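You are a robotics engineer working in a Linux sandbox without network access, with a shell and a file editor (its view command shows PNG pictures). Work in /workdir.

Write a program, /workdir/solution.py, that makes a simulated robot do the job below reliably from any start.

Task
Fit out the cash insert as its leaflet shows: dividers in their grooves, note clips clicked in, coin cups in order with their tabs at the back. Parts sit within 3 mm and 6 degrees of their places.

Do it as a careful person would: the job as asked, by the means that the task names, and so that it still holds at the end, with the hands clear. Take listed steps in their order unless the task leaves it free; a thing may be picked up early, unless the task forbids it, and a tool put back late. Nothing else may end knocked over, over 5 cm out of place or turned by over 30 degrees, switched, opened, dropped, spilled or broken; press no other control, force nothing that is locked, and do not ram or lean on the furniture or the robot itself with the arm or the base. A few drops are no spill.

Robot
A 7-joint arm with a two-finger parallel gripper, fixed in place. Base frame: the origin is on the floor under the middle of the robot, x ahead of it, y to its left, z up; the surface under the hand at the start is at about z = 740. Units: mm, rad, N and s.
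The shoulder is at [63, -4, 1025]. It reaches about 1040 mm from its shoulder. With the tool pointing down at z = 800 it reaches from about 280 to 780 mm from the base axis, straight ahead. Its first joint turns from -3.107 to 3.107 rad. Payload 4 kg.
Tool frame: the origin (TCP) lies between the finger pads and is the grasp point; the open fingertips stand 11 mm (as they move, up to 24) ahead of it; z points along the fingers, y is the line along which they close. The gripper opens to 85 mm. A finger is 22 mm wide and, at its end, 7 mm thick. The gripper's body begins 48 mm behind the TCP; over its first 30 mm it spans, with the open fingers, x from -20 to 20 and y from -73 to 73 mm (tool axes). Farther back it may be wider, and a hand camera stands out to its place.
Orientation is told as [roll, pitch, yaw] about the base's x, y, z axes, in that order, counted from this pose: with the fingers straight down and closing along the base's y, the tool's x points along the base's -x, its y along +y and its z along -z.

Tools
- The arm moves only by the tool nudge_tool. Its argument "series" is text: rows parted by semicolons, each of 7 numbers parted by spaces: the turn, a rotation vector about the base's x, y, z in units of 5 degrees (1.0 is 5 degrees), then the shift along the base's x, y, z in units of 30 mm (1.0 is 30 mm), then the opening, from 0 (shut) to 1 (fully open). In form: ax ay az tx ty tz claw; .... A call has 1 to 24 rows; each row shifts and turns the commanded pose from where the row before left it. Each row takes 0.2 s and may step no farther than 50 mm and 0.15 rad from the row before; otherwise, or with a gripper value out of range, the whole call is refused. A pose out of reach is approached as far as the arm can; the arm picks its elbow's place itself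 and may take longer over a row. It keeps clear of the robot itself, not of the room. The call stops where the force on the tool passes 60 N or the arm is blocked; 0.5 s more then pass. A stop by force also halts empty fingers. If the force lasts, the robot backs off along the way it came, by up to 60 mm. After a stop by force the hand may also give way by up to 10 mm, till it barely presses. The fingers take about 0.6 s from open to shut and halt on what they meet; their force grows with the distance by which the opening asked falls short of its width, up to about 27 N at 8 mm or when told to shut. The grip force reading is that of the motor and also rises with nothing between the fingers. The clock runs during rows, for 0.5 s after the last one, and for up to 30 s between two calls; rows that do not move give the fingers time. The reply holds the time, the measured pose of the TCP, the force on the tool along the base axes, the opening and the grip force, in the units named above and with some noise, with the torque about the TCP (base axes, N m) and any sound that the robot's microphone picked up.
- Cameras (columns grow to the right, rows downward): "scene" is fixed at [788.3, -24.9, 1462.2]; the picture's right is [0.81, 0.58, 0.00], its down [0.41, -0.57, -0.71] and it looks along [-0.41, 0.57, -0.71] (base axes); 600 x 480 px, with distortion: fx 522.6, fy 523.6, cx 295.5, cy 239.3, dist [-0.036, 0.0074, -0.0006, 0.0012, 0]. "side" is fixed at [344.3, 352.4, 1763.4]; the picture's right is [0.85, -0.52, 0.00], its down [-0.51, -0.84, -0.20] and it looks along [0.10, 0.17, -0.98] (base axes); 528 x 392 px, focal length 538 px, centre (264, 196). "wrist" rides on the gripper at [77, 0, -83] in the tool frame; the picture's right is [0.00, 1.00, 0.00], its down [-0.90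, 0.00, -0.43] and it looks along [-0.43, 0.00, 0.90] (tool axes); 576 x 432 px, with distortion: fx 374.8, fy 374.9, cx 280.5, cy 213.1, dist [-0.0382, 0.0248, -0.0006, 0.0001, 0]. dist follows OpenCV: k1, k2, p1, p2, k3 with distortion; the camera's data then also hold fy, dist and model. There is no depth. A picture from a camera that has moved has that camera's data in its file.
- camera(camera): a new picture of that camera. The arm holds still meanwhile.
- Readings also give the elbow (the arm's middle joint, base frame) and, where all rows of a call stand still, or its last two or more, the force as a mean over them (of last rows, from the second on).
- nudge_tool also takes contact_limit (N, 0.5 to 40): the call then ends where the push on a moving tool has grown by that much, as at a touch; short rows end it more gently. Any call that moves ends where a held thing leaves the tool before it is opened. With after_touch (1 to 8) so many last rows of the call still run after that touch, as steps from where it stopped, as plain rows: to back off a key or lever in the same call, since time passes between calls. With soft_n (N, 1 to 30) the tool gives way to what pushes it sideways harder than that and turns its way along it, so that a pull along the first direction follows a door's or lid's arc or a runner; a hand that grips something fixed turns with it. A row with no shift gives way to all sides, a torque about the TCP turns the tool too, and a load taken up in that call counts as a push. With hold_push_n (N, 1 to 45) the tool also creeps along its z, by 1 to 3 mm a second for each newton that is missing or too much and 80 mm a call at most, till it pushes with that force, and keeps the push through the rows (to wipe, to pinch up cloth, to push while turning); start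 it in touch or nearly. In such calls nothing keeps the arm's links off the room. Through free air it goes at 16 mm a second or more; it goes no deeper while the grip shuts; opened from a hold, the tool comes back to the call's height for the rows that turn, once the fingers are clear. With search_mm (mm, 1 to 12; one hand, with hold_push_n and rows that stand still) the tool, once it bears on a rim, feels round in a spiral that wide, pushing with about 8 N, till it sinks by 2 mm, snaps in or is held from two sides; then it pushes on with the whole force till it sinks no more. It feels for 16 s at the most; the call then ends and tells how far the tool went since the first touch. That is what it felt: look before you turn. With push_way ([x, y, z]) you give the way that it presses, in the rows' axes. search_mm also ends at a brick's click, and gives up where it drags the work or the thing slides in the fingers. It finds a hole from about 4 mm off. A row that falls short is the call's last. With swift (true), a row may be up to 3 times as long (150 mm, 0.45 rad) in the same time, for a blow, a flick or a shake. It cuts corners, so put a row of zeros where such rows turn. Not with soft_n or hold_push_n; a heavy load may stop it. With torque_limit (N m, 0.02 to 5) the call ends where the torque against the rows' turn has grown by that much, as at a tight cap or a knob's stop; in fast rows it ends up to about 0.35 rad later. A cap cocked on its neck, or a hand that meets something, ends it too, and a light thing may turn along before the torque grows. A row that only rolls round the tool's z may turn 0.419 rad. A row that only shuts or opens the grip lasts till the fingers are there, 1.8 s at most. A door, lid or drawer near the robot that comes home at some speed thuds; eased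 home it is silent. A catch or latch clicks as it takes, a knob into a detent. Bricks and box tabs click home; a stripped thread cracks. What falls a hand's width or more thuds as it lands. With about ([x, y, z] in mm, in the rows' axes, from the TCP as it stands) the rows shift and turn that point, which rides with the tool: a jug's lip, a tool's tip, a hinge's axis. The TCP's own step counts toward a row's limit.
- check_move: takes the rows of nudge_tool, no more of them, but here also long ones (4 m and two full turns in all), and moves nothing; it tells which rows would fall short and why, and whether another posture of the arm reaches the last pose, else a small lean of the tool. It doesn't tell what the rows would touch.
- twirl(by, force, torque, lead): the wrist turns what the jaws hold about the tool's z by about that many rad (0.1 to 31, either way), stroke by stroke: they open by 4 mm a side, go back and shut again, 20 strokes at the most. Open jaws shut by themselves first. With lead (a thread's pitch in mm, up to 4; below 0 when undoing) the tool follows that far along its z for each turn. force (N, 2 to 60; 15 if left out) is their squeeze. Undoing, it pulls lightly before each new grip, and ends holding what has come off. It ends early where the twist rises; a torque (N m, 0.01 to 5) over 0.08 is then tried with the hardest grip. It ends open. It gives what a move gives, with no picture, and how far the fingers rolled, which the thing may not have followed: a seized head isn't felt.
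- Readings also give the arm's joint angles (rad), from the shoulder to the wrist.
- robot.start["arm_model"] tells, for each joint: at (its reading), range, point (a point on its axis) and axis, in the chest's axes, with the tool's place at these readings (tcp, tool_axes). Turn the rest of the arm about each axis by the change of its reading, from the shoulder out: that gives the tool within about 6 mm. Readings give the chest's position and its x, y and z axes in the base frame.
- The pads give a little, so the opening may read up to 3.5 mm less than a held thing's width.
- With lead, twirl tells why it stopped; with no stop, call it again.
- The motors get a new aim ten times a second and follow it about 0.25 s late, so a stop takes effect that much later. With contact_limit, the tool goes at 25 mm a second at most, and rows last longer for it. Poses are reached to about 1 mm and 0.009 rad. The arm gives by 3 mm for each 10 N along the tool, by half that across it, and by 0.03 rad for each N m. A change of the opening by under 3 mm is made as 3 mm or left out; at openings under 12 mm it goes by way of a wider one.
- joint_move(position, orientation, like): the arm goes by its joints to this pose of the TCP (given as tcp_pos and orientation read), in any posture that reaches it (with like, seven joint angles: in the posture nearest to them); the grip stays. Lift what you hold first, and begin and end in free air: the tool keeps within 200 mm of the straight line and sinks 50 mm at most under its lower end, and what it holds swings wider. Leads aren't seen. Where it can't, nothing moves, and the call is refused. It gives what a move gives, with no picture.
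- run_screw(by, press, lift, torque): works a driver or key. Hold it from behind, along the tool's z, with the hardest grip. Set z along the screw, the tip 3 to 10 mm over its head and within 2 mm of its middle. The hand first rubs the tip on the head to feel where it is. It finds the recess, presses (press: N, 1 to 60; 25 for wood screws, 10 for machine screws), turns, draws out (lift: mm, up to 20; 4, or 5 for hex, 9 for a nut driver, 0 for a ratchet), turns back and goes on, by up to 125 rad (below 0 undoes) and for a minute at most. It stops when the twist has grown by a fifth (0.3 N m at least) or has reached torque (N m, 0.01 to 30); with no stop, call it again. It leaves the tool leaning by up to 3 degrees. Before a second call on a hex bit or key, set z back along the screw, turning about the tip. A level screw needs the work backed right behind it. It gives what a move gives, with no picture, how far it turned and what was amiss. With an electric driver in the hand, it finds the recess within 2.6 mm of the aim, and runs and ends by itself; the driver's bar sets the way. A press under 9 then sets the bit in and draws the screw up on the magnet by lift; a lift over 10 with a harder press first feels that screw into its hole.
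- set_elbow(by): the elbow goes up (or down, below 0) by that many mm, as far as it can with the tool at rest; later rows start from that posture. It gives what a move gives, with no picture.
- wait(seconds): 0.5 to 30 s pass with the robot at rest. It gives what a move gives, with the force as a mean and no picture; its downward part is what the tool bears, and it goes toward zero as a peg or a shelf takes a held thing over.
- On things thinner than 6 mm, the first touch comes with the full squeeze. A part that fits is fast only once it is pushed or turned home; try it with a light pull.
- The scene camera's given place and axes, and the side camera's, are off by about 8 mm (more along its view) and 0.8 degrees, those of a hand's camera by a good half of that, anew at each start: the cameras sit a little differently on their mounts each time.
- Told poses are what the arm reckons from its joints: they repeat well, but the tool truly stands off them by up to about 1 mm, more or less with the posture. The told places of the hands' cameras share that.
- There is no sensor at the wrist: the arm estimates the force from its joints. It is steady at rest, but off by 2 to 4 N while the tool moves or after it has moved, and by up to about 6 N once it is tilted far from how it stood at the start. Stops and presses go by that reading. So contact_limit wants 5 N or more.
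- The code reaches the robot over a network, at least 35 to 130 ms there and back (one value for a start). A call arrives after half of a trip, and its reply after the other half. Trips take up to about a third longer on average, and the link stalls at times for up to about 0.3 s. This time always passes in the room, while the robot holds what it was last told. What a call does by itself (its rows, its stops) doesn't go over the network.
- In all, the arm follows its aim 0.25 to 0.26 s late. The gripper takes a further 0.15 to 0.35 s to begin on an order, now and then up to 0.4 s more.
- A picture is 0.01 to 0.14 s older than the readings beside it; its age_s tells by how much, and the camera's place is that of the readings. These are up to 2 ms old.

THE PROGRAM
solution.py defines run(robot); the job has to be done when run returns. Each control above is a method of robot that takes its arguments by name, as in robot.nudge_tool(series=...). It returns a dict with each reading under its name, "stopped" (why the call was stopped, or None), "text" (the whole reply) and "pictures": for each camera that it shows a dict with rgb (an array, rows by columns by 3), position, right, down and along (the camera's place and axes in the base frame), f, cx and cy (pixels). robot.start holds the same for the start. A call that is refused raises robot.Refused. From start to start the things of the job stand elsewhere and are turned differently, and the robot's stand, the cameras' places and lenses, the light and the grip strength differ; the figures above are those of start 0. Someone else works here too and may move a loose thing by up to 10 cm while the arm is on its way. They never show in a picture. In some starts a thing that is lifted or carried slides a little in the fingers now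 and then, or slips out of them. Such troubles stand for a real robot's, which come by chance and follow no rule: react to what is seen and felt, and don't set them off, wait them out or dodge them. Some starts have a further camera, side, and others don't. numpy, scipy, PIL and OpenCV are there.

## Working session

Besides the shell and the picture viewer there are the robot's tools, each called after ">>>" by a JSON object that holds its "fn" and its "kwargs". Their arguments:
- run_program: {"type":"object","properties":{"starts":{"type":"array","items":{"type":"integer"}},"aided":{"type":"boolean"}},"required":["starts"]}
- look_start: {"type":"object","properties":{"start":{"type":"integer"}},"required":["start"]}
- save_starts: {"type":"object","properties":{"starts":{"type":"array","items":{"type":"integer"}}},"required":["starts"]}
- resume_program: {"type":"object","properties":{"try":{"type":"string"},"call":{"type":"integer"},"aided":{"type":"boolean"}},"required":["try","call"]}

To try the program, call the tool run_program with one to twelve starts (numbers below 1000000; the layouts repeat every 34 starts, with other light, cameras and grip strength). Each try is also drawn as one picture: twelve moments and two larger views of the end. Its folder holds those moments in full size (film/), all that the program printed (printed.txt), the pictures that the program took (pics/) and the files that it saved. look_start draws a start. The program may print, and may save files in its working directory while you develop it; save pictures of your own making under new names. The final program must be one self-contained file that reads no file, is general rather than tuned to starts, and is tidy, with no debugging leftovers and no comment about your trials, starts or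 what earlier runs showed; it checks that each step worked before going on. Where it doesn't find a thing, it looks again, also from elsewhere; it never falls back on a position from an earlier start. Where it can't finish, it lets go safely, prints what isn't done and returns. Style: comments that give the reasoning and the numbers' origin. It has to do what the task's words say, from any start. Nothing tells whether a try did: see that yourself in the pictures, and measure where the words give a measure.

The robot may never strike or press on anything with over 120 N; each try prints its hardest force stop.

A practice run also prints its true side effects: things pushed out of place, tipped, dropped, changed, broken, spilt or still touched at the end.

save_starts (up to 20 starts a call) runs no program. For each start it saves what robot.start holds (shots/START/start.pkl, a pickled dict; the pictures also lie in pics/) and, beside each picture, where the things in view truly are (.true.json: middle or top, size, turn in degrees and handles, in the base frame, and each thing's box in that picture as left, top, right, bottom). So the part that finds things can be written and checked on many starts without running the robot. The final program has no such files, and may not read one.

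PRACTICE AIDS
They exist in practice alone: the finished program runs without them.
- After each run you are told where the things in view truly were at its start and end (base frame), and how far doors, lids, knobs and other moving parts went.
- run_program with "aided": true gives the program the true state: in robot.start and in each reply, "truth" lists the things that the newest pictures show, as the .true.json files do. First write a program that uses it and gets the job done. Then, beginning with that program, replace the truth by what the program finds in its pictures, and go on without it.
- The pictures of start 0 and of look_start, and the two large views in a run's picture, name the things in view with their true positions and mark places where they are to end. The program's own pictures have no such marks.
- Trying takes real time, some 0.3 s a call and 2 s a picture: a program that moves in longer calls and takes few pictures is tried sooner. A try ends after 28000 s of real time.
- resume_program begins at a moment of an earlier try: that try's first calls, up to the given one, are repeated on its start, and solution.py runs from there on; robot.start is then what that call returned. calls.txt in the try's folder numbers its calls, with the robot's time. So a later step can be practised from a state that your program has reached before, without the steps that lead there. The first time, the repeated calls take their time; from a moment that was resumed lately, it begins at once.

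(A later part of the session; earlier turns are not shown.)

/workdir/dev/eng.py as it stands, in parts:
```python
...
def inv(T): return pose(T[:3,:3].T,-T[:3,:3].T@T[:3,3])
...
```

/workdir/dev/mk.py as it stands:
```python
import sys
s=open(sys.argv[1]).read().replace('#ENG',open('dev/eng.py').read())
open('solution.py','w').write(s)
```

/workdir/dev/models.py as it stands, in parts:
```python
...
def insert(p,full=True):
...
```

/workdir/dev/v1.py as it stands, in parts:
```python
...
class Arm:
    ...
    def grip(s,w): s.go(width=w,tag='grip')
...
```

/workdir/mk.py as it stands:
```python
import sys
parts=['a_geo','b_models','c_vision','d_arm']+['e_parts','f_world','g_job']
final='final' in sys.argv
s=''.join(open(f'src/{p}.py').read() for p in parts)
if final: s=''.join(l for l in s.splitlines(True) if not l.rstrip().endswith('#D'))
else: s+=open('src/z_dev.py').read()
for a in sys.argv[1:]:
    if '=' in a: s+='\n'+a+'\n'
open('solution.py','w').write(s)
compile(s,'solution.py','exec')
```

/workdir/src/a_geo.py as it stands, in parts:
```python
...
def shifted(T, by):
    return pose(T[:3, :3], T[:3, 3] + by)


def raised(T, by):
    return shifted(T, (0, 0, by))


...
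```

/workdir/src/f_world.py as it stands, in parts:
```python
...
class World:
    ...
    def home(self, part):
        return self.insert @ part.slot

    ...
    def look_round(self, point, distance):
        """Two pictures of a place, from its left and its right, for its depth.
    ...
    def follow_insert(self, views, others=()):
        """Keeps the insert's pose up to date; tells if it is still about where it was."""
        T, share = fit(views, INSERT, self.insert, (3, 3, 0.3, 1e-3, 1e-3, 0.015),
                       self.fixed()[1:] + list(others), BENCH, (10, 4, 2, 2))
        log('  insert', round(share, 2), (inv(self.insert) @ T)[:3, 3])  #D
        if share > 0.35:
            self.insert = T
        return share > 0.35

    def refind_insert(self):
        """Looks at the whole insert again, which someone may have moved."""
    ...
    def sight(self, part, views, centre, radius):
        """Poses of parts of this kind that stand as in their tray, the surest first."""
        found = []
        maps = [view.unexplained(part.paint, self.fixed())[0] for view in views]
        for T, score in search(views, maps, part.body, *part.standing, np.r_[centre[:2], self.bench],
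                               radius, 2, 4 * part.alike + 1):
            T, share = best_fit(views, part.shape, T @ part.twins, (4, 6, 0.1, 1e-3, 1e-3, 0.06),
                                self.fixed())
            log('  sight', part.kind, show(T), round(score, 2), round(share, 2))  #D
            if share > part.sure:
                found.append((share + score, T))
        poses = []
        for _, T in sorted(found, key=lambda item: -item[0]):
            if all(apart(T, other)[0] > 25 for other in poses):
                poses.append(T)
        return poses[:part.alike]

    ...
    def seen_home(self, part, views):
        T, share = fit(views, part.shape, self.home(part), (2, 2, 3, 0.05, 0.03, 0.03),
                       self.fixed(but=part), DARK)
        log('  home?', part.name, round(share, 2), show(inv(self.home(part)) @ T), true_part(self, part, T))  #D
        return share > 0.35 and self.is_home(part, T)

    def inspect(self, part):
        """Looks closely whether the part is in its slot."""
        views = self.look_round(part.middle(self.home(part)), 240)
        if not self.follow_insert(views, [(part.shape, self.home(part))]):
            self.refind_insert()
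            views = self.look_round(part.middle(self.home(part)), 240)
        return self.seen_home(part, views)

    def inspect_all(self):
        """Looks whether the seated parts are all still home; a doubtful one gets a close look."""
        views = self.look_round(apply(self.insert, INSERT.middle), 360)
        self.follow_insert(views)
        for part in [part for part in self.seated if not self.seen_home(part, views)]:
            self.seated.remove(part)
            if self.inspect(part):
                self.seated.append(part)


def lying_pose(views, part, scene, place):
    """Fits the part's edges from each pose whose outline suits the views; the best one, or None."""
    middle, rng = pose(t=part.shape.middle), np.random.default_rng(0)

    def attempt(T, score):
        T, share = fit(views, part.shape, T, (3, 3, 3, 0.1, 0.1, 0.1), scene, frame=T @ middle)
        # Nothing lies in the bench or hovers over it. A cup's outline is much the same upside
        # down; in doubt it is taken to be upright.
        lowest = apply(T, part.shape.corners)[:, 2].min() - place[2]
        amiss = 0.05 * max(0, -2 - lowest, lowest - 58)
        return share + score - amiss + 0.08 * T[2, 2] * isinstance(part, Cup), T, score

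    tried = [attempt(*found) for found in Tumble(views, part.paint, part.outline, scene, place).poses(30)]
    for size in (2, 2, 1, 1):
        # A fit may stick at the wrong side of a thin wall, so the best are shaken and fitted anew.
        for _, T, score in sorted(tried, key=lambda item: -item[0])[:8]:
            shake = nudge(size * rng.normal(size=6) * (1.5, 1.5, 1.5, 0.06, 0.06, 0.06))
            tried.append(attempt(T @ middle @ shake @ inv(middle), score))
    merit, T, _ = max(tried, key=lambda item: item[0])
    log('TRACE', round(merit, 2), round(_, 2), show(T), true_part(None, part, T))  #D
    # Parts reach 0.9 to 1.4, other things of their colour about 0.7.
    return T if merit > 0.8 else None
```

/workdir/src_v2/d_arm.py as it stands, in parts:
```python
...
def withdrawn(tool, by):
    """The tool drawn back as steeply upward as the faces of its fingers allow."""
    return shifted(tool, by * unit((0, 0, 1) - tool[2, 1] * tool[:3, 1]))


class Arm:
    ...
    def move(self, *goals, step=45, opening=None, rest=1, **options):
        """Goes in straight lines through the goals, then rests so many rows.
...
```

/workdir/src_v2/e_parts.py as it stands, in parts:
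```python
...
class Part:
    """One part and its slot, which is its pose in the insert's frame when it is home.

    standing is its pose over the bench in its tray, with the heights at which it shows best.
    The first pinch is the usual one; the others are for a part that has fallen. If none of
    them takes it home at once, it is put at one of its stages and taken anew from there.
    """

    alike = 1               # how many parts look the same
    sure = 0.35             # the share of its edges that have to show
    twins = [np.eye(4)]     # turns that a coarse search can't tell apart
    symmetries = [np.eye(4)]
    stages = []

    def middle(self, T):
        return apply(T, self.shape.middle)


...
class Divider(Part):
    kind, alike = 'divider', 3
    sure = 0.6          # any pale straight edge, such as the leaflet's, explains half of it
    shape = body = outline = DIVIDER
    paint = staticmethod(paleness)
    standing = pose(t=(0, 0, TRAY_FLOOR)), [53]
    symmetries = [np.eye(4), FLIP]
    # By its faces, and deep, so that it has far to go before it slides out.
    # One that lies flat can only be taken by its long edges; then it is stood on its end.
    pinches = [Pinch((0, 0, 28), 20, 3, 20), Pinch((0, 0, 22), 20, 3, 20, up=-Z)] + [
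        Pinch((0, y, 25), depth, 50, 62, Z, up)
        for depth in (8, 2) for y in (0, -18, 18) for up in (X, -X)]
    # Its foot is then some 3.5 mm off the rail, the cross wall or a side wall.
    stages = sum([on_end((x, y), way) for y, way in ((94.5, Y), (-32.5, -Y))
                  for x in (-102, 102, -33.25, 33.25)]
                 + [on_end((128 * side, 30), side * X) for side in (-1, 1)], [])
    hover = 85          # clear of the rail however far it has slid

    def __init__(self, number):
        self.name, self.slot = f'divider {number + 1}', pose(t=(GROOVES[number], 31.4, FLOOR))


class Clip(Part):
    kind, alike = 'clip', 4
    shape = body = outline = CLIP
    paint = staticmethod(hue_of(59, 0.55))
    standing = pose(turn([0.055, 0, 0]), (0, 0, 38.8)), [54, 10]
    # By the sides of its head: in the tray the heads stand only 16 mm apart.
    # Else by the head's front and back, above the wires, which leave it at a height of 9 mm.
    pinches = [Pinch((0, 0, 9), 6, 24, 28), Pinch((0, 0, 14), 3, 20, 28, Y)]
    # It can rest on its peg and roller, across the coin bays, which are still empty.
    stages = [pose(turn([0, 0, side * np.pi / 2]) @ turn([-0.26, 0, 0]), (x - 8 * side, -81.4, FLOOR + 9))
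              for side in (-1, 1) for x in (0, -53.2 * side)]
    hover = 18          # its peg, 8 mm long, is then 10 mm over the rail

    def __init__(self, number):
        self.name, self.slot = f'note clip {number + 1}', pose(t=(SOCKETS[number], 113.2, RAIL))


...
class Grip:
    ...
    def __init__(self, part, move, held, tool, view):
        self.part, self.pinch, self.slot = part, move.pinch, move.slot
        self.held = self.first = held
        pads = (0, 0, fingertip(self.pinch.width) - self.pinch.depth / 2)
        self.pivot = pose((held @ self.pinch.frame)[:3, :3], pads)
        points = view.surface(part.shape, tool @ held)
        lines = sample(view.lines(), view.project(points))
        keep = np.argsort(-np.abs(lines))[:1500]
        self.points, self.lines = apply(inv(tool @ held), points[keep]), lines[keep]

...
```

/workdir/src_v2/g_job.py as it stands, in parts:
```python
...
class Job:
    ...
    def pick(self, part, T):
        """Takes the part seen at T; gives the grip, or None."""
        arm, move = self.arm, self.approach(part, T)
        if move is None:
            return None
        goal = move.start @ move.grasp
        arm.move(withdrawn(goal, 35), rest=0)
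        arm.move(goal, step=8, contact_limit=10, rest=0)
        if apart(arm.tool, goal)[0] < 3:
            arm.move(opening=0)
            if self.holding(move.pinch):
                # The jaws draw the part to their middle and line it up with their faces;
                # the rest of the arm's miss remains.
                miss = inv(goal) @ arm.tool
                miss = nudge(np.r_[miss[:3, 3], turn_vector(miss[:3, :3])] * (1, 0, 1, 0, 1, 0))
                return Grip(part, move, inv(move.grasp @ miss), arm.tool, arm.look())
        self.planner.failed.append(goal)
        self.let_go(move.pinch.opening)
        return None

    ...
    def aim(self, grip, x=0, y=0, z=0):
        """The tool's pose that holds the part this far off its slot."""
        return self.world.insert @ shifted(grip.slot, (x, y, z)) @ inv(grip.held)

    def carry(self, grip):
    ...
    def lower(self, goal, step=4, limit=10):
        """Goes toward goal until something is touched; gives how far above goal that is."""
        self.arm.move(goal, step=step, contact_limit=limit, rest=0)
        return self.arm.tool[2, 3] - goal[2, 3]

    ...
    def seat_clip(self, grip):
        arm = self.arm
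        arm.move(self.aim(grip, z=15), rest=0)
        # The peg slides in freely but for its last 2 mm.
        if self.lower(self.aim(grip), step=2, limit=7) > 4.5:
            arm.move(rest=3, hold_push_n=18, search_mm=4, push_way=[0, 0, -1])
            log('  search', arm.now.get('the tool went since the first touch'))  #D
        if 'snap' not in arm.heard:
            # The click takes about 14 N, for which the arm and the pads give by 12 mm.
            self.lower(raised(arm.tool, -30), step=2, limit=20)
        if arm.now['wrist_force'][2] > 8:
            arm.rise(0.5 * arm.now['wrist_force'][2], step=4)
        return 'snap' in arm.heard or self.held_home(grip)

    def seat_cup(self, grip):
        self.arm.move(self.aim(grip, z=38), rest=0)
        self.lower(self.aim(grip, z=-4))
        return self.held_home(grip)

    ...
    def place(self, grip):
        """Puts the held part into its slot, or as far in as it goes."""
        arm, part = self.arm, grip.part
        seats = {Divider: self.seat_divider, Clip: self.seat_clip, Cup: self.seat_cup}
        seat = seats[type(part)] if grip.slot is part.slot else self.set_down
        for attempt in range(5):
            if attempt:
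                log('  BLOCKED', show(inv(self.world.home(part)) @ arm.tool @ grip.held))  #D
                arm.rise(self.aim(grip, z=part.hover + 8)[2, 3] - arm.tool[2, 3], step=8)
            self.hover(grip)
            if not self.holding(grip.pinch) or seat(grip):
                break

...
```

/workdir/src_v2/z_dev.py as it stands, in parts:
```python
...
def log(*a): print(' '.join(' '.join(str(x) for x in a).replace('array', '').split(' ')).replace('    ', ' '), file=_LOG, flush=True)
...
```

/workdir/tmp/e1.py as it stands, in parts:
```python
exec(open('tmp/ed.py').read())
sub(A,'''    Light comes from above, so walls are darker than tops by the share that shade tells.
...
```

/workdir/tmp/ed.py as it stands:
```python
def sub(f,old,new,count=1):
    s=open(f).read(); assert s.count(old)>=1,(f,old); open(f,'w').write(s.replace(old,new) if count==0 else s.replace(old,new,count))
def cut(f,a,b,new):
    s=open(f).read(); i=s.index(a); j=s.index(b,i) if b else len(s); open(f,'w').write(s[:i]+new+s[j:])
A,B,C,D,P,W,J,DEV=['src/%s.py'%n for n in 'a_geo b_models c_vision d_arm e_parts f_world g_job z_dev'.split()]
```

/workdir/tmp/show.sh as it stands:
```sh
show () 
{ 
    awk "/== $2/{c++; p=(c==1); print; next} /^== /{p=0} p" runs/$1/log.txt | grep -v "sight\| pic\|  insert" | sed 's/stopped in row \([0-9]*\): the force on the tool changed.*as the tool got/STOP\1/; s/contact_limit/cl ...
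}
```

```bash
cd /workdir; cp -r src src_v3; python3 - <<'E'
exec(open('tmp/ed.py').read())
sub(P,"""    sure = 0.35             # the share of its edges that have to show
""","""    sure = 0.35             # the share of its edges that have to show
    likely = 0.78           # the least sum of that share and the score of its colour
""")
sub(P,"""    sure = 0.6          # any pale straight edge, such as the leaflet's, explains half of it
""","""    sure, likely = 0.6, 0.95    # any pale straight edge, such as the leaflet's, explains half of it
""")
sub(P,"""    kind, alike = 'clip', 4
""","""    kind, alike = 'clip', 4
    likely = 1.05       # turned round about its roller, a clip still explains half of itself
""")
sub(W,"            if share > part.sure:\n","            if share > part.sure and share + score > part.likely:\n")
sub(W,"""        if share > 0.35:
            self.insert = T
        return share > 0.35
""","""        if share > 0.45:
            self.insert = T
        return share > 0.45
""")
cut(W,"    def inspect(self, part):","    def inspect_all(self):",'''    def inspect(self, part):
        """Looks closely whether the part is in its slot; in doubt, the insert is found anew."""
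        for again in (False, True):
            if again:
                self.refind_insert()
            views = self.look_round(part.middle(self.home(part)), 240)
            followed = self.follow_insert(views, [(part.shape, self.home(part))])
            if (followed or again) and self.seen_home(part, views):
                return True
        return False

''')
sub(J,"""        goal = move.start @ move.grasp
        arm.move(withdrawn(goal, 35), rest=0)
""","""        goal, arm.heard = move.start @ move.grasp, ''
        arm.move(withdrawn(goal, 35), rest=0)
""")
sub(J,"""        if 'snap' not in arm.heard:
            # The click takes about 14 N, for which the arm and the pads give by 12 mm.
            self.lower(raised(arm.tool, -30), step=2, limit=20)
""","""        if 'snap' not in arm.heard:
            # The click takes about 14 N, for which the arm and the pads give by 12 mm.
            self.lower(raised(arm.tool, -30), step=2, limit=20)
""")
E
grep -n "PRESS" -B14 -A12 runs/019_start101/log.txt | cut -c1-260 | grep -v " pic"
```

```text
258-   #116 t174 [308.5, 646.1, 820.8] F [0.8, 1.9, -0.3] w 24.0 38.3   
259-   #117 t176 [308.9, 646.3, 809.0] F [-1.1, 0.0, 2.1] w 24.0 38.0 {'contact_limit': 7}  
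260-   #118 t179 [308.9, 646.2, 809.1] F [-1.7, -0.6, 0.2] w 24.0 37.8 {'contact_limit': 20} stopped in row 9: the force on the tool changed by as much as was asked; the commanded pose now lies on the row's line, as far along as the tool got 
262-  in hand 0.0 0.0 0.91 0.91 TRUE [ 0.4 -0.1 -1.3] tilt 0 z 775.0
263-   #120 t180 [308.8, 645.9, 807.8] F [0.1, 0.4, -0.8] w 27.6 0.0   
264-   #121 t182 [308.9, 646.0, 838.2] F [0.0, 1.6, -0.6] w 27.6 0.0   
265-   #122 t183 [308.6, 646.1, 888.2] F [-1.0, -0.2, -0.7] w 27.6 0.1   
266-   #123 t185 [323.8, 621.5, 901.7] F [-0.3, -0.2, -0.6] w 85.2 0.1   
268-   #125 t187 [248.0, 647.7, 903.2] F [0.2, 2.3, -0.3] w 85.2 0.1   
270-  insert 0.71 [0.32 0.93 0.79]
271-  home? note clip 1 0.7 [-0.3  0.   2.1] [ 3.1 -0.5  0.1] TRUE [-0.1 -1.  -0.5] tilt 3 z 774.0
272:  PRESS
273-   #127 t190 [313.8, 654.9, 867.8] F [-1.0, 0.5, -1.6] w 0.0 30.8   
274-   #128 t192 [313.9, 654.8, 837.4] F [0.5, 1.1, -0.3] w 0.0 30.6 {'contact_limit': 10}  
275-   #129 t196 [314.2, 655.5, 823.6] F [-0.7, -1.0, 2.3] w 0.0 27.8 {'contact_limit': 24} stopped in row 19: the force on the tool changed by as much as was asked; the commanded pose now lies on the row's line, as far along as the tool got snap
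276-   #130 t198 [314.4, 655.5, 882.7] F [-0.5, 1.4, -0.7] w 0.0 30.7   
277-   #131 t199 [324.1, 622.0, 904.4] F [-0.9, 1.1, -2.3] w 85.2 0.1   
279-   #133 t201 [249.0, 648.5, 903.5] F [-0.1, 2.5, -1.5] w 85.2 0.1   
281-  insert 0.76 [-0.04  0.23 -0.01]
282-  home? note clip 1 0.68 [-0.2 -0.1 -0.2] [ 0.3 -0.5 -0.7] TRUE [ 0.3 -0.7 -0.2] tilt 0 z 774.0
283-== note clip 2
284-   #135 t204 [449.6, 241.0, 919.2] F [0.2, 1.3, -0.5] w 85.2 0.0   
```

```bash
cd /workdir; . tmp/show.sh; show 019_start111 "note clip 4" | cut -c1-220 | head -120
```

```text
== note clip 4
   #180 t280 [562.0, 94.7, 918.6] F [0.0, -0.3, 1.8] w 85.2 0.0   
   #182 t282 [537.3, 182.9, 919.0] F [-0.1, -1.1, -1.0] w 85.2 0.0   
  plan 0 home tilts [0.16 0.1 ]
   #184 t285 [551.0, 159.0, 851.1] F [0.7, -1.3, 0.7] w 27.5 0.1   
  approach [553.6 161.4 778.9] [  3.4   0.  -40.6] 0.52 [-0.12 -0.02  0.  ] TRUE [-0.1 -0.6 -1. ] tilt 3 z 770.0
   #186 t286 [551.4, 158.9, 841.3] F [0.0, -1.7, 0.6] w 27.5 0.1   
   #187 t288 [551.5, 158.5, 805.9] F [0.4, -1.9, 0.1] w 27.5 0.0 {'cl': 10}  
   #188 t289 [551.6, 158.5, 806.2] F [0.0, -1.7, 0.4] w 24.0 28.1   
   #190 t291 [552.2, 158.3, 831.2] F [-0.4, -1.6, 0.3] w 24.0 28.7   
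   #191 t292 [551.4, 158.5, 866.7] F [0.0, -1.1, -0.7] w 24.0 28.8   
   #192 t295 [528.5, 473.9, 866.6] F [0.1, -0.7, 0.3] w 24.0 28.5   
  in hand -0.5 0.0 0.78 0.75 TRUE [-0.4 -0.9 -0.9] tilt 1 z 833.0
   #194 t298 [528.6, 473.4, 824.2] F [0.0, -0.7, 0.4] w 24.0 28.6 {'cl': 10}  
   #195 t298 [528.7, 473.5, 824.8] F [0.0, -0.7, 0.5] w 24.0 28.8   
  in hand -0.5 0.0 0.81 0.8 TRUE [-0.7 -0.3 -0.8] tilt 1 z 791.0
   #197 t300 [528.2, 472.5, 821.8] F [0.0, -0.2, 1.3] w 24.0 29.3   
   #198 t302 [528.5, 473.9, 808.9] F [-0.5, -0.8, 3.7] w 24.0 28.7 {'cl': 7}  
   #199 t304 [528.6, 474.0, 807.8] F [-0.8, 0.0, 1.7] w 24.0 28.9 {'cl': 20} STOP9 snap
   #200 t306 [528.6, 474.0, 807.7] F [-0.1, -0.3, 1.1] w 28.0 0.0   
   #201 t307 [528.5, 473.7, 838.2] F [0.3, -0.1, 0.3] w 28.0 0.1   
   #202 t308 [528.2, 473.2, 887.5] F [0.4, -1.4, 0.4] w 28.0 0.1   
   #203 t310 [543.7, 428.1, 903.5] F [0.4, -1.3, 2.5] w 85.2 0.0   
   #205 t312 [487.1, 483.9, 904.0] F [0.4, -0.8, -1.0] w 85.2 0.1   
  home? note clip 4 0.65 [ 0.2 -3.5  0.3] [ 0.4  0.2 -0.9] TRUE [ 0.1 -0.6 -0.3] tilt 0 z 774.0
AGAIN note clip 4
   #207 t314 [561.5, 431.4, 925.1] F [0.0, -0.6, 1.7] w 85.2 0.1   
   #209 t317 [488.4, 502.1, 925.3] F [0.3, -1.5, -1.0] w 85.2 0.0   
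   #211 t319 [506.3, 456.7, 935.8] F [-0.7, -1.6, 1.8] w 85.2 0.1   
TRACE 1.14 0.5 [529.5 475.2 780.5] [  0.4   0.2 -39.2] TRUE [-0.3 -0.7 -0.4] tilt 0 z 774.0
  plan 0 home tilts [0.11 0.1 ]
   #213 t328 [527.8, 472.9, 851.5] F [0.2, -1.0, 0.8] w 28.5 0.1   
  approach [529.7 475.2 780.5] [  0.3   0.2 -39.9] 0.51 [0.19 0.17 0.03] TRUE [-0.1 -0.9 -0.5] tilt 0 z 774.0
   #215 t330 [529.3, 474.6, 844.4] F [0.5, -1.0, 0.8] w 28.5 0.1   
   #216 t332 [528.9, 473.5, 807.7] F [0.3, -1.3, 0.1] w 28.5 0.0 {'cl': 10}  
   #217 t333 [528.4, 473.9, 807.9] F [-1.2, 0.1, 0.4] w 24.0 28.9   
   #219 t334 [529.3, 473.0, 836.0] F [-0.2, -1.1, -1.1] w 24.5 28.6   pop
   #220 t336 [528.7, 473.2, 863.3] F [-0.6, -0.6, 0.7] w 24.5 28.9   
   #221 t337 [529.7, 477.3, 866.2] F [-0.5, -1.7, 1.6] w 24.5 28.5   
  in hand -0.5 1.0 0.94 0.84 TRUE [ 0.5 -0.9 -0.8] tilt 2 z 832.0
   #223 t340 [528.2, 475.2, 824.4] F [0.4, -1.2, 0.8] w 24.0 28.4 {'cl': 10}  
   #224 t340 [527.8, 475.5, 825.0] F [0.4, -1.2, 0.8] w 24.0 28.5   
  in hand 0.0 1.0 0.96 0.87 TRUE [-0.3 -0.6 -0.7] tilt 2 z 791.0
   #226 t342 [528.9, 472.6, 822.2] F [1.0, -0.6, 0.0] w 24.0 28.6   
   #227 t344 [528.7, 472.8, 809.2] F [-0.3, -0.4, 2.8] w 24.0 28.6 {'cl': 7}  
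   #228 t345 [527.9, 472.2, 807.7] F [-0.4, -0.4, 0.7] w 28.0 0.2   
   #229 t346 [527.8, 472.4, 838.6] F [-0.2, -0.4, 0.4] w 28.0 0.0   
   #230 t348 [527.9, 472.9, 888.0] F [0.2, -1.0, 0.0] w 28.0 0.1   
   #231 t350 [544.0, 426.5, 904.2] F [0.4, -1.0, 1.0] w 85.2 0.1   
   #233 t352 [486.7, 483.2, 903.5] F [0.1, -1.4, -0.4] w 85.2 0.1   
  home? note clip 4 0.69 [ 0.  -3.5  1.8] [ 2.7  0.9 -0.7] TRUE [ 0.  -0.5 -0.4] tilt 2 z 774.0
AGAIN note clip 4
   #235 t354 [561.6, 428.2, 925.7] F [0.0, -0.6, 1.5] w 85.2 0.1   
   #237 t356 [488.4, 501.5, 925.9] F [-0.1, -1.3, -1.0] w 85.2 0.0   
   #239 t358 [505.4, 454.0, 935.4] F [-0.9, -0.6, 1.2] w 85.2 0.1   
TRACE 1.15 0.5 [529.1 473.6 782.2] [  2.9   0.4 -39.1] TRUE [-0.5 -0.4 -0.6] tilt 2 z 774.0
  plan 0 home tilts [0.15 0.1 ]
   #241 t368 [527.3, 470.6, 853.0] F [0.5, -0.9, 0.9] w 27.5 0.1   
  approach [529.2 473.6 782.3] [  2.8   0.4 -39.6] 0.53 [0.09 0.03 0.04] TRUE [-0.3 -0.4 -0.7] tilt 2 z 774.0
   #243 t369 [527.6, 471.2, 845.3] F [0.0, -1.3, 1.5] w 27.5 0.0   
   #244 t371 [527.7, 471.1, 809.2] F [-0.5, -1.5, 1.2] w 27.5 0.0 {'cl': 10}  
   #245 t372 [527.8, 471.0, 809.4] F [-0.5, -1.6, 1.2] w 24.0 29.1   
   #247 t374 [527.3, 471.5, 834.5] F [-0.6, -1.4, 0.8] w 24.0 28.5   
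   #248 t375 [528.0, 471.1, 866.1] F [-0.2, -0.1, -0.5] w 24.0 29.0   
   #249 t376 [530.3, 475.3, 866.4] F [-0.5, -0.6, -0.5] w 24.0 29.5   
  in hand -0.5 0.0 0.93 0.9 TRUE [-0.7  0.  -0.9] tilt 1 z 833.0
   #251 t379 [528.0, 472.6, 825.2] F [-0.9, -0.9, 1.0] w 24.0 29.2 {'cl': 10}  
   #252 t380 [527.8, 472.3, 825.5] F [-0.9, -0.9, 0.7] w 24.0 28.6   
  in hand 0.5 0.0 0.9 0.87 TRUE [-0.4 -0.6 -0.8] tilt 0 z 791.0
   #254 t381 [529.1, 472.8, 822.6] F [-0.8, -0.7, 0.5] w 24.0 28.8   
   #255 t384 [528.3, 472.3, 809.4] F [-0.1, -0.7, 1.5] w 24.0 28.7 {'cl': 7}  
   #256 t385 [528.4, 472.5, 808.5] F [0.1, -0.5, 0.9] w 28.0 0.0   
   #257 t386 [528.4, 472.7, 838.6] F [0.1, -0.7, 0.2] w 28.0 0.1   
   #258 t388 [527.7, 472.5, 888.4] F [-0.3, -0.9, -0.1] w 28.0 0.1   
   #259 t389 [544.8, 427.2, 904.7] F [-0.8, -0.9, 2.3] w 85.2 0.1   
   #261 t391 [486.4, 484.1, 903.8] F [-0.2, -0.9, -1.5] w 85.2 0.0   
  home? note clip 4 0.66 [ 0.1 -3.4  1.8] [ 3.   1.2 -0.6] TRUE [ 0.  -0.6 -0.8] tilt 3 z 774.0
AGAIN note clip 4
   #263 t393 [562.4, 428.4, 926.2] F [-0.7, -0.7, 1.5] w 85.2 0.1   
   #265 t395 [487.9, 500.1, 925.5] F [-0.2, -1.2, -0.9] w 85.2 0.1   
   #267 t398 [505.7, 454.9, 935.7] F [-0.5, -0.5, 1.6] w 85.2 0.1   
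TRACE 1.21 0.53 [529.3 473.9 782.7] [  3.1   0.7 -39. ] TRUE [-0.5 -0.8 -1. ] tilt 3 z 774.0
```

```bash
cd /workdir; python3 - <<'E'
exec(open('tmp/ed.py').read())
sub(J,"""        if 'snap' not in arm.heard:
            # The click takes about 14 N, for which the arm and the pads give by 12 mm.
            self.lower(raised(arm.tool, -30), step=2, limit=20)
""","""        # The click takes 14 to 20 N, for which the arm and the pads give by some 12 mm.
        for force in (20, 27):
            if 'snap' not in arm.heard:
                self.lower(raised(arm.tool, -30), step=2, limit=force)
""")
sub(J,"""        self.arm.move(self.aim(grip, z=38), rest=0)
        self.lower(self.aim(grip, z=-4))
""","""        # Its bay leaves 1.3 mm at each end. Hanging from its tab, a cup swings to the back
        # if at all, so it is aimed to the front by half of that.
        self.arm.move(self.aim(grip, 0, -0.6, 38), rest=0)
        self.lower(self.aim(grip, 0, -0.6, -4))
""")
sub(J,"""        return self.world.insert @ shifted(grip.slot, (x, y, z)) @ inv(grip.held)
""","""        return self.world.insert @ shifted(grip.slot, grip.aside + (x, y, z)) @ inv(grip.held)
""")
sub(J,"""        for attempt in range(5):
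            if attempt:
                log('  BLOCKED'""","""        # What is seen may be off by a millimetre, so each new attempt is aimed a little aside.
        for attempt, aside in enumerate([(0, 0), (0, -1), (0, 1), (0.7, -0.5), (-0.7, -0.5)]):
            grip.aside[:2] = aside
            if attempt:
                log('  BLOCKED'""")
sub(P,"""        self.held = self.first = held
""","""        self.held = self.first = held
        self.aside = np.zeros(3)
""")
sub(W,"""    # Parts reach 0.9 to 1.4, other things of their colour about 0.7.
""","""    # Share and score each go up to 1; a thing that merely has the colour gets some 0.35 of each.
""")
E
python3 mk.py; python3 - <<'E'
import sys; sys.path.insert(0,'/workdir'); import solution
E
```

```text
(no output)
```

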